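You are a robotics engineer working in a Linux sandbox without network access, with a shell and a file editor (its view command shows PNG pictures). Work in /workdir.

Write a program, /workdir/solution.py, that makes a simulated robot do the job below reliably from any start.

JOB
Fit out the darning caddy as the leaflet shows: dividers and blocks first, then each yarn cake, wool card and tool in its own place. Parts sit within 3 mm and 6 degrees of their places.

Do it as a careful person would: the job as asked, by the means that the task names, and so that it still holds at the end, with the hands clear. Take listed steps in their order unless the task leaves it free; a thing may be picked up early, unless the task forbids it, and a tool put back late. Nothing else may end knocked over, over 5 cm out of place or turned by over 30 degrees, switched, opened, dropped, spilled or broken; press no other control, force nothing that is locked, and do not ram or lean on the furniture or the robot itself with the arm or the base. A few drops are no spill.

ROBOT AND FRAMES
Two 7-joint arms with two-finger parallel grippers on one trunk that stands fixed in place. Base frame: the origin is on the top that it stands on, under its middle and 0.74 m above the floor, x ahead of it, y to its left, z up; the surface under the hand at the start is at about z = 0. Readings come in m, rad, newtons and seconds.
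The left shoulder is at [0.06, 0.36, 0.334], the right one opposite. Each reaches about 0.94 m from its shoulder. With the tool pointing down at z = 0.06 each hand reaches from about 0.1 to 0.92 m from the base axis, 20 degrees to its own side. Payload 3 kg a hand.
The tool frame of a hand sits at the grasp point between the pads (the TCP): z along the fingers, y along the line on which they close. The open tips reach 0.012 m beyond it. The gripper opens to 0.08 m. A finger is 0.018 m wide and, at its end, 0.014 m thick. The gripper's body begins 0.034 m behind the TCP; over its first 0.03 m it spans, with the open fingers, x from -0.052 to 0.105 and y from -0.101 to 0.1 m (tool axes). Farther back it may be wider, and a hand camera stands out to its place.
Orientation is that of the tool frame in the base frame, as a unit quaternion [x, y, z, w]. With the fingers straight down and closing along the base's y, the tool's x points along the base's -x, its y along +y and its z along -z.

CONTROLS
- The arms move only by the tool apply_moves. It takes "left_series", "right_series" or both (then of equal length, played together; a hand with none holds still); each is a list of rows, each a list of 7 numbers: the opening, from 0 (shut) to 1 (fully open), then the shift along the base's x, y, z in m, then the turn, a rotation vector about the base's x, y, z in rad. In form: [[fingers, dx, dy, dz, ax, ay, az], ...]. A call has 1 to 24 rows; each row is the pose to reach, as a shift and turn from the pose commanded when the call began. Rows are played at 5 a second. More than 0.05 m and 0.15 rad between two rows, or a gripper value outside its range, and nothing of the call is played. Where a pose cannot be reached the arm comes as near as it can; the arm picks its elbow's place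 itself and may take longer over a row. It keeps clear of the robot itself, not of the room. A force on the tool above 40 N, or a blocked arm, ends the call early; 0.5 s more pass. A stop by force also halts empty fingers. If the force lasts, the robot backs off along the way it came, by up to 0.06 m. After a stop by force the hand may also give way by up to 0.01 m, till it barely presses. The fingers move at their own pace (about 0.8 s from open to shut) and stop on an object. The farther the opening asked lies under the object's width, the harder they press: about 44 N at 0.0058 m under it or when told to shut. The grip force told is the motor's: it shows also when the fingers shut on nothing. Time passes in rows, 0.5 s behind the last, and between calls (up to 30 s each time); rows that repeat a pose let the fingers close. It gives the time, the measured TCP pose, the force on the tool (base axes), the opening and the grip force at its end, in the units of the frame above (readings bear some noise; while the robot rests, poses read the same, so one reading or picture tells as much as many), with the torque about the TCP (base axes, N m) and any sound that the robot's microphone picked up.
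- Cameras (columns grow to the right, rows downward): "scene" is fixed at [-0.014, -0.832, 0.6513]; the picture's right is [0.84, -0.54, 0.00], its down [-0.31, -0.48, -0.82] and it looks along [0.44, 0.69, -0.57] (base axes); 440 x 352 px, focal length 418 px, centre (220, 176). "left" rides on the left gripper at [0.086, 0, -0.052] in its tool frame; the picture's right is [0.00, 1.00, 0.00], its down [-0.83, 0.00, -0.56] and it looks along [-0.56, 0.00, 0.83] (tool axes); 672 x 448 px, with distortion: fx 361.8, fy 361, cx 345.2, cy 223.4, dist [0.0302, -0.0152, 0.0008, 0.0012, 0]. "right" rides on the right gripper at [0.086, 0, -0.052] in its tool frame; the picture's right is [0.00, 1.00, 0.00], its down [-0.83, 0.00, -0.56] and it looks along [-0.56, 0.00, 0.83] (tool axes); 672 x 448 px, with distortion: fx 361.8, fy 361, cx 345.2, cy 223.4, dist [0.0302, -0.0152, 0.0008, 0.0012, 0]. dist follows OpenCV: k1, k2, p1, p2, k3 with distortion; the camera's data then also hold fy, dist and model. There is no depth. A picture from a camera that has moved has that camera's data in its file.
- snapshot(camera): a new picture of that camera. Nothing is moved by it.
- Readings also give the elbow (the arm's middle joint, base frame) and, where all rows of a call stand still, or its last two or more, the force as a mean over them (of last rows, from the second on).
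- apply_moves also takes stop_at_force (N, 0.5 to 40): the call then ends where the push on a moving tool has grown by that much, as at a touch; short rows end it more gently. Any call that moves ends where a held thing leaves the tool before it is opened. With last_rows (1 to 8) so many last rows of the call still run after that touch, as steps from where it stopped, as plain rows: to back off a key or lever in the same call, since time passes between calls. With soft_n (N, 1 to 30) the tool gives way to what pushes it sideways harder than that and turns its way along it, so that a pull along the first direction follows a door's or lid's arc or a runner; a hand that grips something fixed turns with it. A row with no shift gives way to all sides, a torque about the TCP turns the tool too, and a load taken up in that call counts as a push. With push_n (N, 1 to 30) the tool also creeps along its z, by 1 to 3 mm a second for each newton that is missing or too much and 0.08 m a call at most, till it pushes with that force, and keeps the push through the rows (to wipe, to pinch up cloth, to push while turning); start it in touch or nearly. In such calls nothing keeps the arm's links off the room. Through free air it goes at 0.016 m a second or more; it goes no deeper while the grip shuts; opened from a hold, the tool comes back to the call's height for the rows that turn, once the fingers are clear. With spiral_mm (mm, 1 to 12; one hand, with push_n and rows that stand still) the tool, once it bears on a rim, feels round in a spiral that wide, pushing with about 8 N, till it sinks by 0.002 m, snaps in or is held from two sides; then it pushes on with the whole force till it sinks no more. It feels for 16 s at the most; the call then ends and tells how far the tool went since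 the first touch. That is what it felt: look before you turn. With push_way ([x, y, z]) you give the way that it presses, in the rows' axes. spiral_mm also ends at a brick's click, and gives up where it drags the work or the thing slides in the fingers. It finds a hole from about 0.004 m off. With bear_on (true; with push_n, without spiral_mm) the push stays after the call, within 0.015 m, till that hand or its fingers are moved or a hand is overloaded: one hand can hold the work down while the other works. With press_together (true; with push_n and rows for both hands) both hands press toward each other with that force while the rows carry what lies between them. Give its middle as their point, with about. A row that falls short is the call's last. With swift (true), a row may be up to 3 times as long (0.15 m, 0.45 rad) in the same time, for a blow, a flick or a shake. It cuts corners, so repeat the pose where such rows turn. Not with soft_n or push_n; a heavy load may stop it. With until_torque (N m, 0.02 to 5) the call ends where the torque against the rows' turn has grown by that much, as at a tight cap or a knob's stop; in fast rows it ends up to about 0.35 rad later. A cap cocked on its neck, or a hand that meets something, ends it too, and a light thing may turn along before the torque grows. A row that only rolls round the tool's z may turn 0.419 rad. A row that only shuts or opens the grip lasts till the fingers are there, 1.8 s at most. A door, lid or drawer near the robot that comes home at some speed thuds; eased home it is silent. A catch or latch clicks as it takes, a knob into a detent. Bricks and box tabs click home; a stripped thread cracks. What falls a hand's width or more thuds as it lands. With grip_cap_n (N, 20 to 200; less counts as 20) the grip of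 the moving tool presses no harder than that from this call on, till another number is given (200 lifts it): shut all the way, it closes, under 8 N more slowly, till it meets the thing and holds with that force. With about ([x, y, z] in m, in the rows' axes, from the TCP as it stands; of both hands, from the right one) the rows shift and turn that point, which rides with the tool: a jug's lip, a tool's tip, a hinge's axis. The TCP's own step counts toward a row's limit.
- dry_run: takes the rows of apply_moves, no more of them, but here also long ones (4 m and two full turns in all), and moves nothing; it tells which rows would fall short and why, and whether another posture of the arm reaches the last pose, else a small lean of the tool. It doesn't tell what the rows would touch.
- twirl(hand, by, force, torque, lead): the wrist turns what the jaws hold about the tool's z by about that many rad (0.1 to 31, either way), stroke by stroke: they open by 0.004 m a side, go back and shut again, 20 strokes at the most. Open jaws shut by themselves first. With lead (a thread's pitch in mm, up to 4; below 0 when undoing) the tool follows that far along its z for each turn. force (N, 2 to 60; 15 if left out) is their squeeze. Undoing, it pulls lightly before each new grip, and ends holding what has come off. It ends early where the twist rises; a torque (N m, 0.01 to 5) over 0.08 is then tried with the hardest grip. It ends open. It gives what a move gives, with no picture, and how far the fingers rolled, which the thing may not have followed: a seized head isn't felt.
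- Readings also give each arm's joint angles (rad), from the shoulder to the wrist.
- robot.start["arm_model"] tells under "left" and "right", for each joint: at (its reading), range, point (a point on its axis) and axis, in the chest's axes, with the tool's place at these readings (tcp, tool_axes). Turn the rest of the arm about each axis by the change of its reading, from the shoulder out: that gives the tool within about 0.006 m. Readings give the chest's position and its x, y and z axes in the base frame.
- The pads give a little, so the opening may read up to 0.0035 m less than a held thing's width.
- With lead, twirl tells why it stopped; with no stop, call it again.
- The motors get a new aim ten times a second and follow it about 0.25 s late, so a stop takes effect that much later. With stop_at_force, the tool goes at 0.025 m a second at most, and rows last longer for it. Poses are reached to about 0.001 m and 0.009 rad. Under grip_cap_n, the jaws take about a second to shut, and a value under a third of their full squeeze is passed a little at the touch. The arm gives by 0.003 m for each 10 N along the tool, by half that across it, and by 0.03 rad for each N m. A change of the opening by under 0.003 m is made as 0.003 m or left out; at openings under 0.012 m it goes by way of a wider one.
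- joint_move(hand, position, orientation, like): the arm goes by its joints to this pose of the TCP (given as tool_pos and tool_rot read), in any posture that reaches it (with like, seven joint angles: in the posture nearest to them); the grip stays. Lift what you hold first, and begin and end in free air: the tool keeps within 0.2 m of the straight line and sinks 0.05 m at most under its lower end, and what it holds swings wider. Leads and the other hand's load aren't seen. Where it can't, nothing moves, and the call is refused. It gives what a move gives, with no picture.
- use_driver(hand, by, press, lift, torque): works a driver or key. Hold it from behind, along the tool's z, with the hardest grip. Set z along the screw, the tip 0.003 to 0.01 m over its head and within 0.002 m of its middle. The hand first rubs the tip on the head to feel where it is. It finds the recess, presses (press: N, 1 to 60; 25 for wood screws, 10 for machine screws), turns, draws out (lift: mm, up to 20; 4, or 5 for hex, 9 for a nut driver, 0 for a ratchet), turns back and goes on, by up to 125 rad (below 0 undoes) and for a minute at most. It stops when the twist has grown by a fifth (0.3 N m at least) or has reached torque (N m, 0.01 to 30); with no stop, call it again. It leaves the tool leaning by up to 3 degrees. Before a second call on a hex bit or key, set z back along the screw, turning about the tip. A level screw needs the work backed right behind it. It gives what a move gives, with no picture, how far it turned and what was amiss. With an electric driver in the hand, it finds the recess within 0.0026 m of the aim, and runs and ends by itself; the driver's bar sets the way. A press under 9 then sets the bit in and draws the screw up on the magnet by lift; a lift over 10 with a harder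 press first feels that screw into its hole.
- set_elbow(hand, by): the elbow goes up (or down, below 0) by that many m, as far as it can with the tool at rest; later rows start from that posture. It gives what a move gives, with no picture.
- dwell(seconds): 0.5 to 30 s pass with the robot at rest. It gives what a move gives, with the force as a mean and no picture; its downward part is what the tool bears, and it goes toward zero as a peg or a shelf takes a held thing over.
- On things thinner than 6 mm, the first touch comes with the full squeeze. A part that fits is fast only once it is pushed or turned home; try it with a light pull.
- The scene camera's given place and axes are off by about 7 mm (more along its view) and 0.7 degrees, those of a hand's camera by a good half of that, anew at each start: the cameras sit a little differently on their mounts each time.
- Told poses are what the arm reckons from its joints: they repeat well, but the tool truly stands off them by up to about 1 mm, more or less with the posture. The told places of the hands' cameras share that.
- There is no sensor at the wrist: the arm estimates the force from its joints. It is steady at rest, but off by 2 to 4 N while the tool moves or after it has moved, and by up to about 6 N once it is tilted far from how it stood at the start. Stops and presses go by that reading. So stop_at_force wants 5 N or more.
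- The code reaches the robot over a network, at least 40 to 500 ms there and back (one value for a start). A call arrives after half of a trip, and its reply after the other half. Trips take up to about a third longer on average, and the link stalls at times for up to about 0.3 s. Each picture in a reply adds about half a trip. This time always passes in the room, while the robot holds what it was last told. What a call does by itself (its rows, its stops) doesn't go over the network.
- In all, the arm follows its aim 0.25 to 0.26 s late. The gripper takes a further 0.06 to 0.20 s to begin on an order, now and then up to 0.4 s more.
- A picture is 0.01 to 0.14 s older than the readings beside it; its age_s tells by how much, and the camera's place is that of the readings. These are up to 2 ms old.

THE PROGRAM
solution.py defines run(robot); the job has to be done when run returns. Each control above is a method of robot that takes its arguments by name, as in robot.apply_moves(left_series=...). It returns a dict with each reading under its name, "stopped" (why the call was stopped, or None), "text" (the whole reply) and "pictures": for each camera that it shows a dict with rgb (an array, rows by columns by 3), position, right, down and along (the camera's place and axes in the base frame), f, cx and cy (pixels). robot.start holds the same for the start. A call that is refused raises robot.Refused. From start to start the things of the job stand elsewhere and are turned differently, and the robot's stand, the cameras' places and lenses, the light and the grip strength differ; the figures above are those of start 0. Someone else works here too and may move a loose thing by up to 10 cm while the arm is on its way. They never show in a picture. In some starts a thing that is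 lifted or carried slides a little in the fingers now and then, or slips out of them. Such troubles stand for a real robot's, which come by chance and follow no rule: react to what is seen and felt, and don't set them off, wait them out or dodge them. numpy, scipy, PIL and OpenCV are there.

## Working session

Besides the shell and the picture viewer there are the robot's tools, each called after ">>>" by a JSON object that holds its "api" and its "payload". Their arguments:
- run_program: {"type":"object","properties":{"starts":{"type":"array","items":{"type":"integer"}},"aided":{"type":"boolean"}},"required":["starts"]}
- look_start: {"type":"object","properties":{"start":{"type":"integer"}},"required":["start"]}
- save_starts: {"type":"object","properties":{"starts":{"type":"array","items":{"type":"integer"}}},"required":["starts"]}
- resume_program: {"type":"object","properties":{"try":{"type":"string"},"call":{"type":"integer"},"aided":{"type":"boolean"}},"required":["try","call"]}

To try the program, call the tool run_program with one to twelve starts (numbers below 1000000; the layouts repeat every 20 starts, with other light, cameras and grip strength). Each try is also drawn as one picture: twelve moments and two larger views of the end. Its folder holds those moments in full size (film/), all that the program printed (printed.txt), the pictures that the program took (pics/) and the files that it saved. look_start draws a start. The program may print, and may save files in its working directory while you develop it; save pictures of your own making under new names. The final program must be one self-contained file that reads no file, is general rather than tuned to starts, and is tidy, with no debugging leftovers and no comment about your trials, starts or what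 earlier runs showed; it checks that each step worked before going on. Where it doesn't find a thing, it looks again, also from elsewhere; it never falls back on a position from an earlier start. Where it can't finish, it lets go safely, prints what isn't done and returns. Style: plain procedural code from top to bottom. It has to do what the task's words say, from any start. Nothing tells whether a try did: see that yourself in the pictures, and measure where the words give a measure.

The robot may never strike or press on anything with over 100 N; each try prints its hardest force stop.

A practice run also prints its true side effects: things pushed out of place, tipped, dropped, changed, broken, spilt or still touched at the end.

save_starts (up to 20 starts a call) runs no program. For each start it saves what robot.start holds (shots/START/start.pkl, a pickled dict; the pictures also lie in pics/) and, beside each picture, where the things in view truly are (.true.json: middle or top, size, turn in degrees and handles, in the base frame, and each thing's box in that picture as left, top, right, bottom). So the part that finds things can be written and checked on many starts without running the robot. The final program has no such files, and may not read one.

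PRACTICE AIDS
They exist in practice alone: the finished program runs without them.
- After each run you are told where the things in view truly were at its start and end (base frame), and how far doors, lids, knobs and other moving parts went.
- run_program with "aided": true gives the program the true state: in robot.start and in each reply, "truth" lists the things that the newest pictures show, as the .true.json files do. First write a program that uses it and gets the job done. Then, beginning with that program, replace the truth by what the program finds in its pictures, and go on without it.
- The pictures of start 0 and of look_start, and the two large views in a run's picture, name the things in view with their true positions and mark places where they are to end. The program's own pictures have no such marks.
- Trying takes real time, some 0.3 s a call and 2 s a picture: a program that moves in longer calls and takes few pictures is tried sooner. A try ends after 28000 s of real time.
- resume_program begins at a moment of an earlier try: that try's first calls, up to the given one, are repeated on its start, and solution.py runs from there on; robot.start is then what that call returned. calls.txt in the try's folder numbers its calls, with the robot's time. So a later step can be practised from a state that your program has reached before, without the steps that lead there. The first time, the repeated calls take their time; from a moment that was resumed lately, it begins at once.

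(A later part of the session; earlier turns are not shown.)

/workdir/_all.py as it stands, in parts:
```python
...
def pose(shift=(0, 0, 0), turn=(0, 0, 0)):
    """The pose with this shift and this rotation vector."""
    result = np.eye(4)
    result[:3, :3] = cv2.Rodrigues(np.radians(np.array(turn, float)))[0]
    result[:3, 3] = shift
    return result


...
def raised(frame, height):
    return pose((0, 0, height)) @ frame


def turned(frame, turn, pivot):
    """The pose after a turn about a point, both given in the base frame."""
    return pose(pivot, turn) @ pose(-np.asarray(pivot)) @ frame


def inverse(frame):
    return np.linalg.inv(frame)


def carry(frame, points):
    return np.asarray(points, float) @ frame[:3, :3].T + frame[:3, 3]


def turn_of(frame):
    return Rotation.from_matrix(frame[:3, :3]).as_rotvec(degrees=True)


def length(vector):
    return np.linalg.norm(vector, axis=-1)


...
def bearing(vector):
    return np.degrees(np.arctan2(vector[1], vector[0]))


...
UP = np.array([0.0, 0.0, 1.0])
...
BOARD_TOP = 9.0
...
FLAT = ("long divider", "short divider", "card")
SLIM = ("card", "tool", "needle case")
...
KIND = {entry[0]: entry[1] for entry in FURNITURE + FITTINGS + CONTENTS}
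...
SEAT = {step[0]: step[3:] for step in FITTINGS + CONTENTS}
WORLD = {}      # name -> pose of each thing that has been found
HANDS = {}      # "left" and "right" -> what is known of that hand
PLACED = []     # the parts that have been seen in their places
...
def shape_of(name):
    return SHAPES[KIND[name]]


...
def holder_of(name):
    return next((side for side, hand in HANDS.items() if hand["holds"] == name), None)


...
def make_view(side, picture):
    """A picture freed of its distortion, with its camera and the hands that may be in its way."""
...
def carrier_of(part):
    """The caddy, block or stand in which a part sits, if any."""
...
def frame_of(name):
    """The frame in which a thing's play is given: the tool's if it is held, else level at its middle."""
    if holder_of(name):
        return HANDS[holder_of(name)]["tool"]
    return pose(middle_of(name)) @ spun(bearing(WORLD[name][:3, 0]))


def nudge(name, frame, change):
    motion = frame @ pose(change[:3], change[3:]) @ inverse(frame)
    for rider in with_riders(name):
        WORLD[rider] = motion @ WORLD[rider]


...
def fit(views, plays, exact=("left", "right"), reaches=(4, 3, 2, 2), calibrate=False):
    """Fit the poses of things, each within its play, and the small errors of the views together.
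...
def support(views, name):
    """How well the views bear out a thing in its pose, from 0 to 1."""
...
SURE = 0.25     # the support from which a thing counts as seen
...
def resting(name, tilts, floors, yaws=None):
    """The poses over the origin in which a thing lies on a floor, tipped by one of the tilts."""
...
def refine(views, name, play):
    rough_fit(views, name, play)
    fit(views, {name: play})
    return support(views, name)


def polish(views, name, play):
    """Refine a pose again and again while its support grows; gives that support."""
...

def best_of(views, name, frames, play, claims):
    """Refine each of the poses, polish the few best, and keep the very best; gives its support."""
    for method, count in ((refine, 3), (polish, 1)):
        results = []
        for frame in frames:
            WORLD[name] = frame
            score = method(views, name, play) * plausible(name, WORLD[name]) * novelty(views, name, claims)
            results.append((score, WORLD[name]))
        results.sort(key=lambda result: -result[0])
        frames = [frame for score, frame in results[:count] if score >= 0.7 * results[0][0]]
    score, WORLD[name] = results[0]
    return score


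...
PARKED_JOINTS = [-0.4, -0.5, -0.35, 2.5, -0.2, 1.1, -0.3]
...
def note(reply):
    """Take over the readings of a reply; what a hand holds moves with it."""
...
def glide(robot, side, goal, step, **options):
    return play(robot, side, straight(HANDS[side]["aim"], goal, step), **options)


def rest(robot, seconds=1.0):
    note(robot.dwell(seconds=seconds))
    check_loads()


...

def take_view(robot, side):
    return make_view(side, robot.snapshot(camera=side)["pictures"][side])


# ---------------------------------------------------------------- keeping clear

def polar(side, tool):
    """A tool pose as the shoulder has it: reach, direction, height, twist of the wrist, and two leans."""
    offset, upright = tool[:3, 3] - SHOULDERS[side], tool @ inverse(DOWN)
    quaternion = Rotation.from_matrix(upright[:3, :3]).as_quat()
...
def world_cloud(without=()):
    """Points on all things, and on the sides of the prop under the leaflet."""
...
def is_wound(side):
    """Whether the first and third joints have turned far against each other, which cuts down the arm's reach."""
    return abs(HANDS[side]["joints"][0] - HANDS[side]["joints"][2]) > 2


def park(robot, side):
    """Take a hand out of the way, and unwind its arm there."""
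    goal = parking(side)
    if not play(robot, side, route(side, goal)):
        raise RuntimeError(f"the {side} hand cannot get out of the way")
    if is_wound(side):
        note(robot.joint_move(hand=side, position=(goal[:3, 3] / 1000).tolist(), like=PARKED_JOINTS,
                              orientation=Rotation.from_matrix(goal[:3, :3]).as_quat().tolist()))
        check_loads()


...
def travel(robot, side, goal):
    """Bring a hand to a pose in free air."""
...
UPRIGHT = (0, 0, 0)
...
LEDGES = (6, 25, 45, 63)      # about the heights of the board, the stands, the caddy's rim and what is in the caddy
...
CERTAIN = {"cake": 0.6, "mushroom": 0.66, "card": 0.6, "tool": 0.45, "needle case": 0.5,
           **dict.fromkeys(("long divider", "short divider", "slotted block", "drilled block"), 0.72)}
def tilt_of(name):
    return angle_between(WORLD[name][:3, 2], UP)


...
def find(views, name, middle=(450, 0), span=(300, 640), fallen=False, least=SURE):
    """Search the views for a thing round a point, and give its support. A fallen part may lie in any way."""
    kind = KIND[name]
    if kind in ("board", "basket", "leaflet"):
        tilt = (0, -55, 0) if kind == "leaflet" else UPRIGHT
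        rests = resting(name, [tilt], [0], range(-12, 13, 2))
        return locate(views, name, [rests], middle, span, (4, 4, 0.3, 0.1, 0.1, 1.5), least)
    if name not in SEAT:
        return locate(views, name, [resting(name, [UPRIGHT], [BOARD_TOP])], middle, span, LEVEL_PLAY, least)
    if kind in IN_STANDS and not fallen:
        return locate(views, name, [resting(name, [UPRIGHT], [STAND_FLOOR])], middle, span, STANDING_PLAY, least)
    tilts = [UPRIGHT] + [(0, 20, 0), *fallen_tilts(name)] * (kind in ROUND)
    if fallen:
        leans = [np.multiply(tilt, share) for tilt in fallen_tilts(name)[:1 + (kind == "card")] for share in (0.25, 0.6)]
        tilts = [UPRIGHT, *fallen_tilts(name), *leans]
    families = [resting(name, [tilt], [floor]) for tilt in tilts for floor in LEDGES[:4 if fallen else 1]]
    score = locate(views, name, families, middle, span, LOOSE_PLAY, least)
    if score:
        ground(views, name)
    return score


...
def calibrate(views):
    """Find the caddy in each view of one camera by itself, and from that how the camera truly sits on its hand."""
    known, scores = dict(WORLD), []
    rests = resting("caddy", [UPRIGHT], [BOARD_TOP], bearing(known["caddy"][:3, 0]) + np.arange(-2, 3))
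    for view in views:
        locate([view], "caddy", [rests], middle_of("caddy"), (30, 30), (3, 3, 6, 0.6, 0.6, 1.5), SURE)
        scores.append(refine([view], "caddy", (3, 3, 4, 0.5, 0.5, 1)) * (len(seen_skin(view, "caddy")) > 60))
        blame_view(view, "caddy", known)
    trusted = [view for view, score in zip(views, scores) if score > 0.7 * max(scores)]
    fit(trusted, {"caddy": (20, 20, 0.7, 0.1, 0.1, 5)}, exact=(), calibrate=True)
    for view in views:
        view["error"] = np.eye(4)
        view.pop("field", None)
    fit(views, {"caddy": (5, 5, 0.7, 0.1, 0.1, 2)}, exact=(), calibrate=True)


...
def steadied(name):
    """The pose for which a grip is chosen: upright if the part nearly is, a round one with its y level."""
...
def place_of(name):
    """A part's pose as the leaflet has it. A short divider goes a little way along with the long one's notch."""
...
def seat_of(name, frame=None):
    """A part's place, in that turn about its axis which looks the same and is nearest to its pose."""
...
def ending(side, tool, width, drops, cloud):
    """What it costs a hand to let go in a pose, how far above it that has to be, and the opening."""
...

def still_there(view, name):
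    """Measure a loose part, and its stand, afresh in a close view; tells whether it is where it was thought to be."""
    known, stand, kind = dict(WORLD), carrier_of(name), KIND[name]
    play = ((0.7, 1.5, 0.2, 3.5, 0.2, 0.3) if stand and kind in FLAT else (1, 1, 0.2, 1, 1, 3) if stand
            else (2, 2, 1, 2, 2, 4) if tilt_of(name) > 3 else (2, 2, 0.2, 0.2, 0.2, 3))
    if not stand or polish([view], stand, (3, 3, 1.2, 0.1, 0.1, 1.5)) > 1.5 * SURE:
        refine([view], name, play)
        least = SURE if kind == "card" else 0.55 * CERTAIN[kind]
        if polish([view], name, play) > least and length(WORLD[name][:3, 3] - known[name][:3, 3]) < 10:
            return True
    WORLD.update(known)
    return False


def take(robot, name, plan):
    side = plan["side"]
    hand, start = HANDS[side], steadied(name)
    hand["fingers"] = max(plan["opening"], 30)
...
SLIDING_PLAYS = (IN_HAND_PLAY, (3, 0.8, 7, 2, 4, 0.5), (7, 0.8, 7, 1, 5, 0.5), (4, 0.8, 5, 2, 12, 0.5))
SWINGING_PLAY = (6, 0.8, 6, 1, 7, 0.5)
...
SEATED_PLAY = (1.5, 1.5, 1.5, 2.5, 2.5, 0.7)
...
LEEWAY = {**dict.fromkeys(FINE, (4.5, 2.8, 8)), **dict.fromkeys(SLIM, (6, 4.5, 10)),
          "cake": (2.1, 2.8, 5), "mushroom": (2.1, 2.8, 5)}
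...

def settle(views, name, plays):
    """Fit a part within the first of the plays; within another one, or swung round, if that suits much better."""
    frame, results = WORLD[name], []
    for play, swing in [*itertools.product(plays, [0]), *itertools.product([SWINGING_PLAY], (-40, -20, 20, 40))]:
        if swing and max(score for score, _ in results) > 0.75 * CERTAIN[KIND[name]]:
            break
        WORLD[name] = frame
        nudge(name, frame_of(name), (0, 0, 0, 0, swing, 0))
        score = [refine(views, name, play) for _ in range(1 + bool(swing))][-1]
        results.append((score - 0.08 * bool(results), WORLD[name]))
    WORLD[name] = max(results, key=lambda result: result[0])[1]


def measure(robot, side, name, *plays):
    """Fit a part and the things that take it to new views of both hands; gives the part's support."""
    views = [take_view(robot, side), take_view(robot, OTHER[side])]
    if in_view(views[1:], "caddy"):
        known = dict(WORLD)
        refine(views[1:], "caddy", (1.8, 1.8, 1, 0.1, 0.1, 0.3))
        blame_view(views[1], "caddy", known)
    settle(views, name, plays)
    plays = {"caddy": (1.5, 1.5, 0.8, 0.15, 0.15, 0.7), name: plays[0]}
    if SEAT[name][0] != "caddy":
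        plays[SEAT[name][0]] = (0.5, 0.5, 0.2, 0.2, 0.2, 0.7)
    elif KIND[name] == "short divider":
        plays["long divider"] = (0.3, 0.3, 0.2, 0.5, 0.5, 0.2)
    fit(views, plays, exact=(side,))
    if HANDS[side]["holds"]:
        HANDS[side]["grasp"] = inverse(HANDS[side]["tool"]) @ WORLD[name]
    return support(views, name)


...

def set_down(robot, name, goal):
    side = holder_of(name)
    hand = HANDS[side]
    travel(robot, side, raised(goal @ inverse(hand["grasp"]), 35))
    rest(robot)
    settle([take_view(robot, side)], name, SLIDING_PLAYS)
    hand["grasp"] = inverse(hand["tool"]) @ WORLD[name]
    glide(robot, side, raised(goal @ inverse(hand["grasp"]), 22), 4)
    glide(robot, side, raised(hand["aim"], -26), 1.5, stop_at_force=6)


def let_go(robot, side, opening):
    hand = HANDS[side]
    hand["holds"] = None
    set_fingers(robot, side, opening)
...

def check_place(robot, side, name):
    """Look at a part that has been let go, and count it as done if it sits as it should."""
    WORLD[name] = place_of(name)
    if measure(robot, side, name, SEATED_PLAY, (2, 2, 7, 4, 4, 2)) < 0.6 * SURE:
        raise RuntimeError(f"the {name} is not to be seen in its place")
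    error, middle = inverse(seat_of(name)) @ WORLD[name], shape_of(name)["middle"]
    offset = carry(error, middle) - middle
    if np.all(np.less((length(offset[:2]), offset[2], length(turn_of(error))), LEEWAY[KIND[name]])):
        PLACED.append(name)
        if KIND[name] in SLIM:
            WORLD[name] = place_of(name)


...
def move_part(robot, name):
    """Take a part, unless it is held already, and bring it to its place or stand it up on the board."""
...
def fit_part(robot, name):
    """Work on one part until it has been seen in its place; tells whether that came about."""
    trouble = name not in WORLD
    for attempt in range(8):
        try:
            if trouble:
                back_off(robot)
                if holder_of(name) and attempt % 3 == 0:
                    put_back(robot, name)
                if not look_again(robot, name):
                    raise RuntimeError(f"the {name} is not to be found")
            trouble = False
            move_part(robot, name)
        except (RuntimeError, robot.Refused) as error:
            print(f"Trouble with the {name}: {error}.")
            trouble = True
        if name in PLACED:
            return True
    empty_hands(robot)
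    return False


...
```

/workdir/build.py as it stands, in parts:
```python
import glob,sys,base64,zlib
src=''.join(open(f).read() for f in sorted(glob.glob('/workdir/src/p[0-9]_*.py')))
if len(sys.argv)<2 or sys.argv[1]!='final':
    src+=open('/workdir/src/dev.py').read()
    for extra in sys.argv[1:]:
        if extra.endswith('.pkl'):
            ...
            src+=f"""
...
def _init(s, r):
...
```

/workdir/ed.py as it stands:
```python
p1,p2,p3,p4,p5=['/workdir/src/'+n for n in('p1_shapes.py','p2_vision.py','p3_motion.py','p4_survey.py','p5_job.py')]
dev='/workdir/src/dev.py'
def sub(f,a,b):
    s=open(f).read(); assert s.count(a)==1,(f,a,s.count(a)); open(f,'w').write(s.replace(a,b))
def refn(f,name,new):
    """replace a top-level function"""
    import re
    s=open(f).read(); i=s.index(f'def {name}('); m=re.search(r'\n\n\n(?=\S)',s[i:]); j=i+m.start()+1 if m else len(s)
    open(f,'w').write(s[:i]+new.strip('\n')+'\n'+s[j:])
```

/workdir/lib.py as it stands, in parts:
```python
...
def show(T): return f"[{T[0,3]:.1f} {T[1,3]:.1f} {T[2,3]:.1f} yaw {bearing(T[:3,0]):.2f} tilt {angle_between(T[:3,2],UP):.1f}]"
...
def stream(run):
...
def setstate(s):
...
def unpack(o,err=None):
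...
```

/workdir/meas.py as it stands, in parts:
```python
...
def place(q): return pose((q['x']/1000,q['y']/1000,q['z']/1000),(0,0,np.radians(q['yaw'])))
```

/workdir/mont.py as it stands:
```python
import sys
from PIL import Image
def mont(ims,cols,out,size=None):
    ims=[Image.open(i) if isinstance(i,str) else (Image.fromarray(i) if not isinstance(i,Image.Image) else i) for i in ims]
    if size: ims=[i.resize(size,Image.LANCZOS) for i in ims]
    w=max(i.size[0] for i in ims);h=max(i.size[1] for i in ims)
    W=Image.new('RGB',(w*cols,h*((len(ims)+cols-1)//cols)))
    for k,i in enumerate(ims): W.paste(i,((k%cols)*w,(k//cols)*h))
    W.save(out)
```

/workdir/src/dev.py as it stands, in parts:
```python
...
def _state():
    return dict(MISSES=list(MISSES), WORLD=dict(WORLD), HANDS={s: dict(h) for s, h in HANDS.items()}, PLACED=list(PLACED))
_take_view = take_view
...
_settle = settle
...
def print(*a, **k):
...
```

```bash
cd /workdir && python3 - <<'E'
from ed import *
# unwinding
sub(p3,'''    return abs(HANDS[side]["joints"][0] - HANDS[side]["joints"][2]) > 2
''','''    return not -2 < HANDS[side]["joints"][0] - HANDS[side]["joints"][2] < 2.6
''')
sub(p3,'''    if is_wound(side):
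        note(''','''    if abs(HANDS[side]["joints"][0] - PARKED_JOINTS[0]) > 0.4:
        note(''')
refn(p3,'take_view','''
def take_view(robot, side):
    """A new view. A camera that has stayed where it was keeps the error that has been found for it."""
    view, last = make_view(side, robot.snapshot(camera=side)["pictures"][side]), HANDS[side].get("view")
    if last and np.allclose(view["told"], last["told"], rtol=0, atol=(0.003, 0.003, 0.003, 0.5)):
        view["error"] = last["error"]
    HANDS[side]["view"] = view
    return view
''')
sub(dev,'''HANDS={s: dict(h) for s, h in HANDS.items()}''','''HANDS={s: {k: v for k, v in h.items() if k != "view"} for s, h in HANDS.items()}''')
# calibration anchored on the board's height
sub(p4,'''    known, scores = dict(WORLD), []
    rests = resting("caddy", [UPRIGHT], [BOARD_TOP], bearing(known["caddy"][:3, 0]) + np.arange(-2, 3))
''','''    yaw = bearing(WORLD["caddy"][:3, 0])
    WORLD["caddy"] = pose((*WORLD["caddy"][:2, 3], BOARD_TOP), yaw * UP)
    known, scores = dict(WORLD), []
    rests = resting("caddy", [UPRIGHT], [BOARD_TOP], yaw + np.arange(-2, 3))
''')
sub(p4,'''{"caddy": (20, 20, 0.7, 0.1, 0.1, 5)}''','''{"caddy": (20, 20, 0.3, 0.1, 0.1, 5)}''')
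sub(p4,'''{"caddy": (5, 5, 0.7, 0.1, 0.1, 2)}''','''{"caddy": (5, 5, 0.3, 0.1, 0.1, 2)}''')
sub(p4,'''    families = [resting(name, [tilt], [floor]) for tilt in tilts for floor in LEDGES[:4 if fallen else 1]]
''','''    families = [resting(name, [tilt], [floor]) for tilt in tilts for floor in LEDGES[:4 if fallen else 1]]
    if fallen and SEAT[name][0] in ("caddy", *PLACED):
        families.append([pose(-place_of(name)[:3, 3] * (1, 1, 0)) @ place_of(name)])
''')
refn(p5,'still_there','''
def still_there(view, name):
    """Measure a loose part, and its stand, afresh in a close view; tells whether it is where it was thought to be."""
    known, stand, kind = dict(WORLD), carrier_of(name), KIND[name]
    if not stand or polish([view], stand, (3, 3, 1.2, 0.1, 0.1, 1.5)) > 1.5 * SURE:
        frames, play = [WORLD[name]], (2, 2, 1, 2, 2, 4) if tilt_of(name) > 3 else (2, 2, 0.2, 0.2, 0.2, 3)
        if stand and kind in FLAT:
            frames += [steadied(name) @ turned(np.eye(4), (lean, 0, 0), 5 * UP) for lean in (-4, 0, 4)]
            play = (0.7, 1.5, 0.2, 2.5, 0.2, 0.3)
        elif stand:
            play = (1, 1, 0.2, 1, 1, 3)
        least = SURE if kind == "card" else 0.55 * CERTAIN[kind]
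        if best_of([view], name, frames, play) > least and length(WORLD[name][:3, 3] - known[name][:3, 3]) < 10:
            return True
    WORLD.update(known)
    return False
''')
sub(p2,'def best_of(views, name, frames, play, claims):','def best_of(views, name, frames, play, claims=()):')
refn(p5,'settle','''
def settle(views, name, plays, swings=()):
    """Fit a part within the first of the plays; within another one, or swung round, if that suits much better."""
    frame, results = WORLD[name], []
    for play, swing in [*itertools.product(plays, [0]), *itertools.product([SWINGING_PLAY], swings)]:
        if swing and max(score for score, _ in results) > 0.75 * CERTAIN[KIND[name]]:
            break
        WORLD[name] = frame
        nudge(name, frame_of(name), (0, 0, 0, 0, swing, 0))
        score = [refine(views, name, play) for _ in range(1 + bool(swing))][-1]
        results.append((score - 0.08 * bool(results), WORLD[name]))
    WORLD[name] = max(results, key=lambda result: result[0])[1]
''')
sub(p5,'''        refine(views[1:], "caddy", (1.8, 1.8, 1, 0.1, 0.1, 0.3))
''','''        polish(views[1:], "caddy", (2, 2, 1, 0.1, 0.1, 0.3))
''')
sub(p5,'''    settle(views, name, plays)
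    plays = {''','''    settle(views, name, plays, (-40, -20, 20, 40))
    plays = {''')
sub(dev,'''def settle(views, name, plays):
    f = WORLD[name]; _settle(views, name, plays);''','''def settle(views, name, plays, *a):
    f = WORLD[name]; _settle(views, name, plays, *a);''')
refn(p5,'set_down','''
def set_down(robot, name, goal):
    """Lower a held part onto a pose till it touches. The hand makes up for a slip only if it has room for that."""
    side = holder_of(name)
    hand, tool = HANDS[side], goal @ HANDS[side]["plan"]["grip"]
    travel(robot, side, raised(tool, 50))
    rest(robot)
    settle([take_view(robot, side)], name, SLIDING_PLAYS)
    hand["grasp"] = inverse(hand["tool"]) @ WORLD[name]
    if ending(side, goal @ inverse(hand["grasp"]), hand["width"], (0, 4), world_cloud([name]))[0] < np.inf:
        tool = goal @ inverse(hand["grasp"])
    glide(robot, side, raised(tool, 35), 4)
    glide(robot, side, raised(tool, -4), 1.5, stop_at_force=6)
''')
refn(p5,'check_place','''
def tick_off(name):
    """Count a part as done if it has been found sitting as it should."""
    error, middle = inverse(seat_of(name)) @ WORLD[name], shape_of(name)["middle"]
    offset = carry(error, middle) - middle
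    if np.all(np.less((length(offset[:2]), offset[2], length(turn_of(error))), LEEWAY[KIND[name]])):
        WORLD[name] = place_of(name) if KIND[name] in SLIM else WORLD[name] @ inverse(seat_of(name)) @ place_of(name)
        PLACED.append(name)


def check_place(robot, side, name):
    """Look at a part that has been let go in its place."""
    WORLD[name] = place_of(name)
    if measure(robot, side, name, SEATED_PLAY, (2, 2, 7, 4, 4, 2)) < 0.6 * SURE:
        raise RuntimeError(f"the {name} is not to be seen in its place")
    tick_off(name)
''')
sub(p5,'''                    raise RuntimeError(f"the {name} is not to be found")
            trouble = False
            move_part(robot, name)
''','''                    raise RuntimeError(f"the {name} is not to be found")
                if not holder_of(name):
                    tick_off(name)
            trouble = False
            if name not in PLACED:
                move_part(robot, name)
''')
E
cat > t8.py <<'E'
from lib import *
# still_there on recorded views, and calibration
import sys
for run in ('027_start112','027_start106','027_start103'):
    V,M=stream(run)
    for m in M:
        if m['tag'].startswith('still') and ('card' in m['tag'] or 'divider' in m['tag']):
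            vid=m['ids'][0]; name=m['tag'].split(' ',1)[1]; setstate(V[vid]['before']); v=unpack(V[vid]); t=time.time()
            r=still_there(v,name); print(run,name,r,round(support([v],name),2),show(WORLD[name]),'was',show(m['WORLD'][name]),round(time.time()-t,1))
E
python3 t8.py
```

```text
027_start112 long divider True 0.89 [377.6 309.8 13.5 yaw -89.98 tilt 0.2] was [377.6 309.8 13.4 yaw -89.99 tilt 0.2] 0.7
027_start112 left short divider True 0.86 [302.2 309.1 13.0 yaw 90.10 tilt 0.3] was [302.2 309.1 13.0 yaw 90.08 tilt 0.4] 0.5
027_start112 right short divider True 0.89 [340.6 310.1 12.9 yaw 90.22 tilt 0.4] was [340.6 310.2 12.9 yaw 90.06 tilt 0.2] 0.5
027_start112 green card True 0.69 [477.8 -235.6 12.2 yaw -90.10 tilt 5.2] was [477.7 -236.2 12.1 yaw -90.32 tilt 5.1] 0.6
027_start112 pink card True 0.71 [479.0 -170.6 12.3 yaw 89.21 tilt 5.8] was [478.9 -170.5 12.4 yaw 89.43 tilt 5.9] 0.6
027_start112 blue card True 0.65 [474.9 -300.5 12.2 yaw 89.68 tilt 6.1] was [476.5 -300.9 12.1 yaw 89.83 tilt 2.4] 0.5
027_start112 blue card True 0.65 [475.0 -300.6 12.7 yaw -90.62 tilt 6.1] was [474.9 -300.4 12.7 yaw -90.44 tilt 6.2] 0.5
027_start106 long divider True 0.89 [328.8 259.8 11.7 yaw -89.99 tilt 0.1] was [328.8 260.0 11.6 yaw -89.98 tilt 0.1] 0.6
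027_start106 left short divider True 0.86 [290.3 260.3 11.2 yaw 89.83 tilt 0.9] was [290.3 260.3 11.3 yaw 89.83 tilt 0.9] 0.4
027_start106 right short divider True 0.9 [253.1 260.8 12.1 yaw 89.78 tilt 0.1] was [253.1 260.9 12.2 yaw 89.77 tilt 0.2] 0.5
027_start103 long divider True 0.85 [376.8 359.8 12.9 yaw -90.05 tilt 0.2] was [376.7 359.8 12.9 yaw -90.07 tilt 0.2] 0.7
027_start103 left short divider True 0.77 [301.0 359.8 12.8 yaw 90.00 tilt 0.1] was [301.0 359.8 12.8 yaw 89.94 tilt 0.2] 0.4
027_start103 left short divider True 0.53 [303.1 358.2 9.1 yaw -90.27 tilt 0.2] was [303.2 357.8 9.0 yaw -90.26 tilt 0.1] 0.1
027_start103 right short divider True 0.82 [338.3 359.9 12.8 yaw 90.06 tilt 0.3] was [338.3 359.9 12.8 yaw 89.98 tilt 0.3] 0.5
027_start103 green card True 0.68 [478.4 -188.1 12.1 yaw -91.02 tilt 5.6] was [478.3 -187.5 12.1 yaw -90.67 tilt 5.5] 0.7
027_start103 pink card True 0.5 [478.8 -122.5 12.4 yaw 90.08 tilt 4.9] was [478.8 -121.9 12.3 yaw 90.18 tilt 5.0] 0.5
027_start103 blue card True 0.74 [478.3 -251.5 12.2 yaw -91.08 tilt 5.0] was [479.0 -253.4 12.0 yaw -90.36 tilt 5.6] 0.7
```

```bash
cd /workdir && cat > t8.py <<'E'
from lib import *
import sys
for run in sys.argv[1:]:
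    V,M=stream(run); m=next(m for m in M if m['tag']=='survey')
    ids=[i for i in V if V[i]['before']['HANDS']['right']['fix'][0,3]==0 and V[i]['before']['HANDS']['left']['fix'][0,3]==0]
    setstate(V[ids[-1]]['before']); views=[unpack(V[i]) for i in ids]
    places=[]
    for side in HANDS:
        calibrate([v for v in views if v['side']==side]); places.append(WORLD['caddy'][:3,3].copy())
    WORLD["caddy"] = pose((places[0] - places[1]) / 2) @ WORLD["caddy"]
    fit(views, {"caddy": (0.3, 0.3, 0.3, 0.05, 0.05, 0.1)}, exact=())
    print(run,len(ids),places,show(WORLD['caddy']),round(support(views,'caddy'),2),[np.round([*h['fix'][:3,3],*turn_of(h['fix'])],1).tolist() for h in HANDS.values()])
    print('   old',show(m['WORLD']['caddy']),[np.round([*h['fix'][:3,3],*turn_of(h['fix'])],1).tolist() for h in m['HANDS'].values()])
E
for r in 027_start106 027_start100 025_start1 024_start74; do python3 t8.py $r & done; wait
```

```text
024_start74 14 [array([305.3 ,  20.34,   8.98]), array([305.47,  18.55,   8.96])] [305.4 19.5 9.0 yaw -0.07 tilt 0.0] 0.94 [[0.1, -4.8, -5.4, -0.4, 0.1, -0.2], [-4.2, -1.8, -7.1, -0.3, -0.1, 0.1]]
   old [305.3 19.4 7.3 yaw -0.08 tilt 0.1] [[-0.0, -5.6, -3.6, -0.5, 0.1, -0.2], [-4.1, -2.4, -5.7, -0.3, -0.1, 0.2]]
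027_start106 14 [array([303.68, -28.5 ,   9.12]), array([306.04, -29.87,   8.96])] [304.9 -29.2 9.0 yaw 0.09 tilt 0.0] 0.93 [[-5.4, 0.9, 3.6, -0.1, -0.2, 0.1], [3.4, 2.3, -6.3, 0.4, -0.3, -0.3]]
   old [304.8 -29.2 6.7 yaw 0.10 tilt 0.1] [[-5.5, -0.4, 6.3, -0.2, -0.2, 0.1], [3.4, 1.3, -4.6, 0.3, -0.3, -0.3]]
027_start100 14 [array([355.77, -80.28,   9.  ]), array([354.5 , -78.14,   8.94])] [355.1 -79.2 9.0 yaw 0.03 tilt 0.1] 0.94 [[-1.3, 4.0, -3.5, -0.1, -0.1, -0.2], [-2.1, 2.5, -4.0, 0.2, -0.1, 0.4]]
   old [355.1 -79.2 7.3 yaw 0.04 tilt 0.1] [[-1.5, 3.0, -1.6, -0.1, -0.1, -0.2], [-2.0, 1.7, -2.7, 0.1, -0.1, 0.4]]
025_start1 14 [array([304.94, -29.96,   9.05]), array([306.01, -27.64,   9.2 ])] [305.5 -28.8 9.1 yaw 0.01 tilt 0.1] 0.93 [[6.1, 1.4, 4.6, 0.2, 0.3, 0.1], [2.0, 1.3, 8.8, 0.5, 0.5, -0.5]]
   old [305.5 -28.8 11.3 yaw 0.02 tilt 0.0] [[6.3, 2.5, 2.5, 0.3, 0.2, 0.1], [1.9, 2.2, 6.9, 0.5, 0.5, -0.5]]
```

```bash
cd /workdir && python3 build.py
```

```text
2074 lines
```

>>> {"api": "run_program", "payload": {"starts": [106,123,128,101,102,104,107,114]}}

```text
start 106: the program ran to its end; ended at 1351 s after 700 calls; force stops 0; side effects: none; picture: runs/028_start106/film.png
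truly, at the start (base frame, m): long divider middle [0.328, 0.26, 0.039], turned -90.0 degrees; short divider middle [0.29, 0.26, 0.038], turned -90.0 degrees; short divider middle [0.252, 0.26, 0.038], turned -90.0 degrees; yarn cake middle [0.511, 0.341, 0.033], turned -88.0 degrees; yarn cake middle [0.502, 0.262, 0.033], turned 103.0 degrees; yarn cake middle [0.37, 0.119, 0.033], turned 118.0 degrees; slotted block middle [0.454, 0.074, 0.031], turned 146.0 degrees; drilled block middle [0.45, -0.08, 0.031], turned -90.0 degrees; small darning mushroom middle [0.297, -0.543, 0.042], turned -27.0 degrees; darning wool card middle [0.424, -0.351, 0.044], turned -90.0 degrees; darning wool card middle [0.424, -0.219, 0.044], turned -90.0 degrees; darning wool card middle [0.424, -0.285, 0.044], turned -90.0 degrees; short loom pick middle [0.295, -0.336, 0.058], turned -90.0 degrees; short crochet hook middle [0.295, -0.204, 0.058], turned -90.0 degrees; latch hook middle [0.295, -0.292, 0.058], turned -90.0 degrees; needle case middle [0.295, -0.248, 0.05], turned -90.0 degrees
truly, at the end (base frame, m): long divider middle [0.305, -0.03, 0.043], turned -90.0 degrees; short divider middle [0.305, 0.0, 0.042], turned -180.0 degrees; short divider middle [0.305, -0.06, 0.042], turned 0.0 degrees; yarn cake middle [0.337, 0.03, 0.041], turned 176.0 degrees; yarn cake middle [0.337, -0.03, 0.041], turned -8.0 degrees; yarn cake middle [0.338, -0.089, 0.041], turned 163.0 degrees; slotted block middle [0.274, 0.03, 0.039], turned 90.0 degrees; drilled block middle [0.272, -0.09, 0.039], turned -90.0 degrees; small darning mushroom middle [0.274, -0.03, 0.059], turned 12.0 degrees; darning wool card middle [0.257, 0.03, 0.072], turned -90.0 degrees; darning wool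 card middle [0.273, 0.03, 0.072], turned -90.0 degrees; darning wool card middle [0.291, 0.03, 0.072], turned -90.0 degrees; short loom pick middle [0.286, -0.103, 0.08], turned -90.0 degrees; short crochet hook middle [0.258, -0.077, 0.08], turned -90.0 degrees; latch hook middle [0.258, -0.103, 0.08], turned -90.0 degrees; needle case middle [0.286, -0.077, 0.072], turned -90.0 degrees
All parts are in their places.

start 123: the program ran to its end; ended at 1591 s after 833 calls; force stops 0; side effects: none; picture: runs/028_start123/film.png
truly, at the start (base frame, m): long divider middle [0.378, 0.36, 0.039], turned -90.0 degrees; short divider middle [0.34, 0.36, 0.038], turned -90.0 degrees; short divider middle [0.302, 0.36, 0.038], turned -90.0 degrees; yarn cake middle [0.555, 0.321, 0.033], turned 91.0 degrees; yarn cake middle [0.551, 0.444, 0.033], turned 167.0 degrees; yarn cake middle [0.473, 0.22, 0.033], turned 91.0 degrees; slotted block middle [0.511, 0.102, 0.031], turned 164.0 degrees; drilled block middle [0.489, 0.012, 0.031], turned 21.0 degrees; small darning mushroom middle [0.642, -0.204, 0.017], turned 68.0 degrees; darning wool card middle [0.473, -0.251, 0.044], turned -90.0 degrees; darning wool card middle [0.473, -0.119, 0.044], turned -90.0 degrees; darning wool card middle [0.473, -0.185, 0.044], turned -90.0 degrees; short loom pick middle [0.345, -0.236, 0.058], turned -90.0 degrees; short crochet hook middle [0.345, -0.104, 0.058], turned -90.0 degrees; latch hook middle [0.345, -0.192, 0.058], turned -90.0 degrees; needle case middle [0.345, -0.148, 0.05], turned -90.0 degrees
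truly, at the end (base frame, m): long divider middle [0.355, 0.07, 0.043], turned -90.0 degrees; short divider middle [0.355, 0.04, 0.042], turned -180.0 degrees; short divider middle [0.355, 0.1, 0.042], turned -180.0 degrees; yarn cake middle [0.388, 0.13, 0.041], turned 2.0 degrees; yarn cake middle [0.387, 0.07, 0.041], turned -171.0 degrees; yarn cake middle [0.386, 0.01, 0.041], turned 113.0 degrees; slotted block middle [0.322, 0.13, 0.039], turned -90.0 degrees; drilled block middle [0.323, 0.009, 0.039], turned -90.0 degrees; small darning mushroom middle [0.323, 0.07, 0.059], turned -140.0 degrees; darning wool card middle [0.305, 0.13, 0.072], turned -90.0 degrees; darning wool card middle [0.324, 0.13, 0.072], turned -90.0 degrees; darning wool card middle [0.343, 0.13, 0.072], turned -90.0 degrees; short loom pick middle [0.337, -0.004, 0.08], turned -91.0 degrees; short crochet hook middle [0.309, 0.022, 0.08], turned -90.0 degrees; latch hook middle [0.308, -0.004, 0.08], turned -90.0 degrees; needle case middle [0.337, 0.022, 0.072], turned -90.0 degrees
Trouble with the mushroom: there is no room for the fingers round the mushroom.
All parts are in their places.

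start 128: the program ran to its end; ended at 1021 s after 539 calls; force stops 0; side effects: none; picture: runs/028_start128/film.png
truly, at the start (base frame, m): long divider middle [0.378, 0.36, 0.039], turned -90.0 degrees; short divider middle [0.34, 0.36, 0.038], turned -90.0 degrees; short divider middle [0.302, 0.36, 0.038], turned -90.0 degrees; yarn cake middle [0.463, 0.403, 0.033], turned 159.0 degrees; yarn cake middle [0.557, 0.353, 0.033], turned 14.0 degrees; yarn cake middle [0.506, 0.273, 0.033], turned -155.0 degrees; slotted block middle [0.527, 0.136, 0.031], turned -8.0 degrees; drilled block middle [0.508, 0.027, 0.031], turned -143.0 degrees; small darning mushroom middle [0.453, -0.452, 0.017], turned -47.0 degrees; darning wool card middle [0.473, -0.251, 0.044], turned -90.0 degrees; darning wool card middle [0.473, -0.119, 0.044], turned -90.0 degrees; darning wool card middle [0.473, -0.185, 0.044], turned -90.0 degrees; short loom pick middle [0.345, -0.236, 0.058], turned -90.0 degrees; short crochet hook middle [0.345, -0.104, 0.058], turned -90.0 degrees; latch hook middle [0.345, -0.192, 0.058], turned -90.0 degrees; needle case middle [0.345, -0.148, 0.05], turned -90.0 degrees
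truly, at the end (base frame, m): long divider middle [0.355, 0.07, 0.043], turned -90.0 degrees; short divider middle [0.355, 0.04, 0.042], turned -180.0 degrees; short divider middle [0.356, 0.1, 0.042], turned -180.0 degrees; yarn cake middle [0.388, 0.13, 0.041], turned 54.0 degrees; yarn cake middle [0.387, 0.07, 0.041], turned 44.0 degrees; yarn cake middle [0.387, 0.01, 0.041], turned -132.0 degrees; slotted block middle [0.323, 0.129, 0.039], turned -91.0 degrees; drilled block middle [0.323, 0.01, 0.039], turned -90.0 degrees; small darning mushroom middle [0.453, -0.452, 0.017], turned -47.0 degrees; darning wool card middle [0.473, -0.251, 0.044], turned -90.0 degrees; darning wool card middle [0.473, -0.119, 0.044], turned -90.0 degrees; darning wool card middle [0.473, -0.185, 0.044], turned -90.0 degrees; short loom pick middle [0.345, -0.236, 0.058], turned -90.0 degrees; short crochet hook middle [0.345, -0.104, 0.058], turned -90.0 degrees; latch hook middle [0.345, -0.192, 0.058], turned -90.0 degrees; needle case middle [0.345, -0.148, 0.05], turned -90.0 degrees
Trouble with the mushroom: there is no room for the fingers round the mushroom.
Trouble with the mushroom: there is no room for the fingers round the mushroom.
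Trouble with the mushroom: there is no room for the fingers round the mushroom.
ble with the {name}: {error}.")
    ~~~~~^^^^^^^^^^^^^^^^^^^^^^^^^^^^^^^^^^^^^^
  File "solution.py", line 2056, in print
    if _T[key] >= _T.get("limit", 4): raise KeyError("too many troubles")
                                      ^^^^^^^^^^^^^^^^^^^^^^^^^^^^^^^^^^^
KeyError: 'too many troubles'

start 101: the program ran to its end; ended at 1316 s after 698 calls; force stops 0; side effects: none; picture: runs/028_start101/film.png
truly, at the start (base frame, m): long divider middle [0.328, 0.26, 0.039], turned -90.0 degrees; short divider middle [0.29, 0.26, 0.038], turned -90.0 degrees; short divider middle [0.252, 0.26, 0.038], turned -90.0 degrees; yarn cake middle [0.433, 0.214, 0.033], turned 90.0 degrees; yarn cake middle [0.38, 0.375, 0.033], turned -131.0 degrees; yarn cake middle [0.425, 0.15, 0.033], turned -90.0 degrees; slotted block middle [0.445, 0.063, 0.031], turned 41.0 degrees; drilled block middle [0.454, -0.123, 0.031], turned -171.0 degrees; small darning mushroom middle [0.393, -0.427, 0.051], turned 132.0 degrees; darning wool card middle [0.423, -0.351, 0.044], turned -90.0 degrees; darning wool card middle [0.423, -0.219, 0.044], turned -90.0 degrees; darning wool card middle [0.423, -0.285, 0.044], turned -90.0 degrees; short loom pick middle [0.295, -0.336, 0.058], turned -90.0 degrees; short crochet hook middle [0.295, -0.204, 0.058], turned -90.0 degrees; latch hook middle [0.295, -0.292, 0.058], turned -90.0 degrees; needle case middle [0.295, -0.248, 0.05], turned -90.0 degrees
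truly, at the end (base frame, m): long divider middle [0.305, -0.03, 0.043], turned -90.0 degrees; short divider middle [0.305, 0.0, 0.042], turned -180.0 degrees; short divider middle [0.305, -0.06, 0.042], turned 0.0 degrees; yarn cake middle [0.336, 0.03, 0.041], turned 15.0 degrees; yarn cake middle [0.336, -0.029, 0.041], turned 94.0 degrees; yarn cake middle [0.335, -0.089, 0.041], turned -52.0 degrees; slotted block middle [0.273, 0.031, 0.039], turned 90.0 degrees; drilled block middle [0.274, -0.09, 0.039], turned -89.0 degrees; small darning mushroom middle [0.273, -0.03, 0.059], turned -83.0 degrees; darning wool card middle [0.253, 0.03, 0.072], turned -90.0 degrees; darning wool card middle [0.272, 0.03, 0.072], turned -90.0 degrees; darning wool card middle [0.291, 0.032, 0.072], turned -90.0 degrees; short loom pick middle [0.288, -0.103, 0.08], turned -90.0 degrees; short crochet hook middle [0.259, -0.078, 0.08], turned -89.0 degrees; latch hook middle [0.26, -0.104, 0.08], turned -89.0 degrees; needle case middle [0.288, -0.078, 0.072], turned -90.0 degrees
All parts are in their places.

start 102: the program ran to its end; ended at 1256 s after 693 calls; force stops 0; side effects: none; picture: runs/028_start102/film.png
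truly, at the start (base frame, m): long divider middle [0.328, 0.26, 0.039], turned -90.0 degrees; short divider middle [0.29, 0.26, 0.038], turned -90.0 degrees; yarn cake middle [0.41, 0.143, 0.033], turned -112.0 degrees; slotted block middle [0.422, 0.056, 0.031], turned -82.0 degrees; drilled block middle [0.452, -0.127, 0.031], turned -144.0 degrees; small darning mushroom middle [0.382, -0.438, 0.051], turned 100.0 degrees; darning wool card middle [0.424, -0.351, 0.044], turned -90.0 degrees; darning wool card middle [0.424, -0.219, 0.044], turned -90.0 degrees; darning wool card middle [0.424, -0.285, 0.044], turned -90.0 degrees; short loom pick middle [0.295, -0.336, 0.058], turned -90.0 degrees; short crochet hook middle [0.295, -0.204, 0.058], turned -90.0 degrees; latch hook middle [0.295, -0.292, 0.058], turned -90.0 degrees; needle case middle [0.295, -0.248, 0.05], turned -90.0 degrees; caddy leaflet middle [0.632, 0.0, 0.133], turned -90.0 degrees; card stand middle [0.425, -0.285, 0.021], turned -90.0 degrees; tool stand middle [0.295, -0.27, 0.023], turned -90.0 degrees
truly, at the end (base frame, m): long divider middle [0.305, -0.03, 0.043], turned -90.0 degrees; short divider middle [0.305, 0.0, 0.042], turned 180.0 degrees; short divider middle [0.305, -0.06, 0.042], turned 0.0 degrees; yarn cake middle [0.337, -0.03, 0.041], turned -145.0 degrees; yarn cake middle [0.337, -0.09, 0.041], turned -67.0 degrees; slotted block middle [0.273, 0.031, 0.039], turned -89.0 degrees; drilled block middle [0.272, -0.09, 0.039], turned -90.0 degrees; small darning mushroom middle [0.273, -0.03, 0.059], turned 109.0 degrees; darning wool card middle [0.256, 0.03, 0.072], turned -89.0 degrees; darning wool card middle [0.275, 0.031, 0.072], turned -89.0 degrees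; darning wool card middle [0.291, 0.031, 0.072], turned -89.0 degrees; short loom pick middle [0.287, -0.104, 0.08], turned -90.0 degrees; short crochet hook middle [0.259, -0.077, 0.08], turned -90.0 degrees; latch hook middle [0.258, -0.104, 0.08], turned -90.0 degrees; needle case middle [0.286, -0.078, 0.072], turned -90.0 degrees
All parts are in their places.

start 104: the program ran to its end; ended at 2237 s after 933 calls; force stops 0; side effects: none; picture: runs/028_start104/film.png
truly, at the start (base frame, m): long divider middle [0.378, 0.31, 0.039], turned -90.0 degrees; short divider middle [0.34, 0.31, 0.038], turned -90.0 degrees; short divider middle [0.302, 0.31, 0.038], turned -90.0 degrees; yarn cake middle [0.509, 0.271, 0.033], turned -16.0 degrees; yarn cake middle [0.418, 0.454, 0.033], turned -9.0 degrees; yarn cake middle [0.492, -0.087, 0.033], turned -153.0 degrees; slotted block middle [0.5, 0.07, 0.031], turned -90.0 degrees; drilled block middle [0.471, -0.008, 0.031], turned -179.0 degrees; small darning mushroom middle [0.345, -0.412, 0.051], turned 167.0 degrees; darning wool card middle [0.474, -0.301, 0.044], turned -90.0 degrees; darning wool card middle [0.474, -0.169, 0.044], turned -90.0 degrees; darning wool card middle [0.474, -0.235, 0.044], turned -90.0 degrees; short loom pick middle [0.345, -0.286, 0.058], turned -90.0 degrees; short crochet hook middle [0.345, -0.154, 0.058], turned -90.0 degrees; latch hook middle [0.345, -0.242, 0.058], turned -90.0 degrees; needle case middle [0.345, -0.198, 0.05], turned -90.0 degrees
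truly, at the end (base frame, m): long divider middle [0.378, 0.31, 0.039], turned -90.0 degrees; short divider middle [0.34, 0.31, 0.038], turned -90.0 degrees; short divider middle [0.302, 0.31, 0.038], turned -90.0 degrees; yarn cake middle [0.509, 0.271, 0.033], turned -16.0 degrees; yarn cake middle [0.418, 0.454, 0.033], turned -9.0 degrees; yarn cake middle [0.492, -0.087, 0.033], turned -153.0 degrees; slotted block middle [0.5, 0.07, 0.031], turned -90.0 degrees; drilled block middle [0.471, -0.008, 0.031], turned -179.0 degrees; small darning mushroom middle [0.345, -0.412, 0.051], turned 167.0 degrees; darning wool card middle [0.474, -0.301, 0.044], turned -90.0 degrees; darning wool card middle [0.474, -0.169, 0.044], turned -90.0 degrees; darning wool card middle [0.474, -0.235, 0.044], turned -90.0 degrees; short loom pick middle [0.345, -0.286, 0.058], turned -90.0 degrees; short crochet hook middle [0.345, -0.154, 0.058], turned -90.0 degrees; latch hook middle [0.345, -0.242, 0.058], turned -90.0 degrees; needle case middle [0.345, -0.198, 0.05], turned -90.0 degrees
solution.py:722: RuntimeWarning: invalid value encountered in divide
  merit = (lines / len(edges) + 0.03) * fill / len(skin)
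Trouble with the long divider: the long divider is not where it was.
Trouble with the long divider: the fingers did not close on the long divider.
Trouble with the long divider: the long divider is not where it was.
ble with the {name}: {error}.")
    ~~~~~^^^^^^^^^^^^^^^^^^^^^^^^^^^^^^^^^^^^^^
  File "solution.py", line 2056, in print
    if _T[key] >= _T.get("limit", 4): raise KeyError("too many troubles")
                                      ^^^^^^^^^^^^^^^^^^^^^^^^^^^^^^^^^^^
KeyError: 'too many troubles'

start 107: the program ran to its end; ended at 1594 s after 848 calls; force stops 0; side effects: none; picture: runs/028_start107/film.png
truly, at the start (base frame, m): long divider middle [0.328, 0.26, 0.039], turned -90.0 degrees; short divider middle [0.29, 0.26, 0.038], turned -90.0 degrees; short divider middle [0.252, 0.26, 0.038], turned -90.0 degrees; yarn cake middle [0.497, 0.379, 0.033], turned -63.0 degrees; yarn cake middle [0.455, 0.295, 0.033], turned 159.0 degrees; yarn cake middle [0.453, 0.161, 0.033], turned -121.0 degrees; slotted block middle [0.471, 0.084, 0.031], turned -83.0 degrees; drilled block middle [0.433, -0.065, 0.031], turned 89.0 degrees; small darning mushroom middle [0.504, -0.388, 0.051], turned -19.0 degrees; darning wool card middle [0.424, -0.351, 0.044], turned -90.0 degrees; darning wool card middle [0.424, -0.219, 0.044], turned -90.0 degrees; darning wool card middle [0.424, -0.285, 0.044], turned -90.0 degrees; short loom pick middle [0.295, -0.336, 0.058], turned -90.0 degrees; short crochet hook middle [0.295, -0.204, 0.058], turned -90.0 degrees; latch hook middle [0.295, -0.292, 0.058], turned -90.0 degrees; needle case middle [0.295, -0.248, 0.05], turned -90.0 degrees
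truly, at the end (base frame, m): long divider middle [0.305, -0.03, 0.043], turned -90.0 degrees; short divider middle [0.305, 0.0, 0.042], turned -180.0 degrees; short divider middle [0.305, -0.06, 0.042], turned -180.0 degrees; yarn cake middle [0.338, 0.03, 0.041], turned -85.0 degrees; yarn cake middle [0.337, -0.03, 0.041], turned 46.0 degrees; yarn cake middle [0.336, -0.09, 0.041], turned -91.0 degrees; slotted block middle [0.272, 0.029, 0.039], turned 90.0 degrees; drilled block middle [0.273, -0.09, 0.039], turned -90.0 degrees; small darning mushroom middle [0.272, -0.03, 0.059], turned 110.0 degrees; darning wool card middle [0.255, 0.03, 0.072], turned -90.0 degrees; darning wool card middle [0.272, 0.03, 0.072], turned -90.0 degrees; darning wool card middle [0.293, 0.029, 0.072], turned -90.0 degrees; short loom pick middle [0.287, -0.103, 0.08], turned -90.0 degrees; short crochet hook middle [0.259, -0.078, 0.08], turned -90.0 degrees; latch hook middle [0.258, -0.104, 0.08], turned -89.0 degrees; needle case middle [0.287, -0.078, 0.072], turned -90.0 degrees
Trouble with the slotted block: the slotted block slipped out of the fingers.
All parts are in their places.

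start 114: the program ran to its end; ended at 1906 s after 827 calls; force stops 0; side effects: none; picture: runs/028_start114/film.png
truly, at the start (base frame, m): long divider middle [0.328, 0.31, 0.039], turned -90.0 degrees; short divider middle [0.29, 0.31, 0.038], turned -90.0 degrees; short divider middle [0.252, 0.31, 0.038], turned -90.0 degrees; yarn cake middle [0.56, 0.344, 0.024], turned -93.0 degrees; yarn cake middle [0.417, 0.415, 0.033], turned -54.0 degrees; yarn cake middle [0.445, 0.212, 0.033], turned 158.0 degrees; slotted block middle [0.467, 0.088, 0.031], turned 25.0 degrees; drilled block middle [0.436, -0.005, 0.031], turned 12.0 degrees; small darning mushroom middle [0.365, -0.454, 0.044], turned -50.0 degrees; darning wool card middle [0.424, -0.301, 0.044], turned -90.0 degrees; darning wool card middle [0.424, -0.169, 0.044], turned -90.0 degrees; darning wool card middle [0.424, -0.235, 0.044], turned -90.0 degrees; short loom pick middle [0.295, -0.286, 0.058], turned -90.0 degrees; short crochet hook middle [0.295, -0.154, 0.058], turned -90.0 degrees; latch hook middle [0.295, -0.242, 0.058], turned -90.0 degrees; needle case middle [0.295, -0.198, 0.05], turned -90.0 degrees
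truly, at the end (base frame, m): long divider middle [0.305, 0.02, 0.043], turned -90.0 degrees; short divider middle [0.305, 0.05, 0.042], turned -180.0 degrees; short divider middle [0.305, -0.01, 0.042], turned 0.0 degrees; yarn cake middle [0.337, 0.08, 0.041], turned 153.0 degrees; yarn cake middle [0.337, 0.02, 0.041], turned 171.0 degrees; yarn cake middle [0.336, -0.04, 0.041], turned 180.0 degrees; slotted block middle [0.274, 0.081, 0.039], turned 90.0 degrees; drilled block middle [0.273, -0.04, 0.039], turned -90.0 degrees; small darning mushroom middle [0.273, 0.02, 0.059], turned 96.0 degrees; darning wool card middle [0.254, 0.081, 0.072], turned -89.0 degrees; darning wool card middle [0.274, 0.08, 0.072], turned -90.0 degrees; darning wool card middle [0.294, 0.081, 0.072], turned -90.0 degrees; short loom pick middle [0.287, -0.053, 0.08], turned -90.0 degrees; short crochet hook middle [0.259, -0.027, 0.08], turned -91.0 degrees; latch hook middle [0.258, -0.053, 0.08], turned -90.0 degrees; needle case middle [0.287, -0.027, 0.072], turned -90.0 degrees
All parts are in their places.
```

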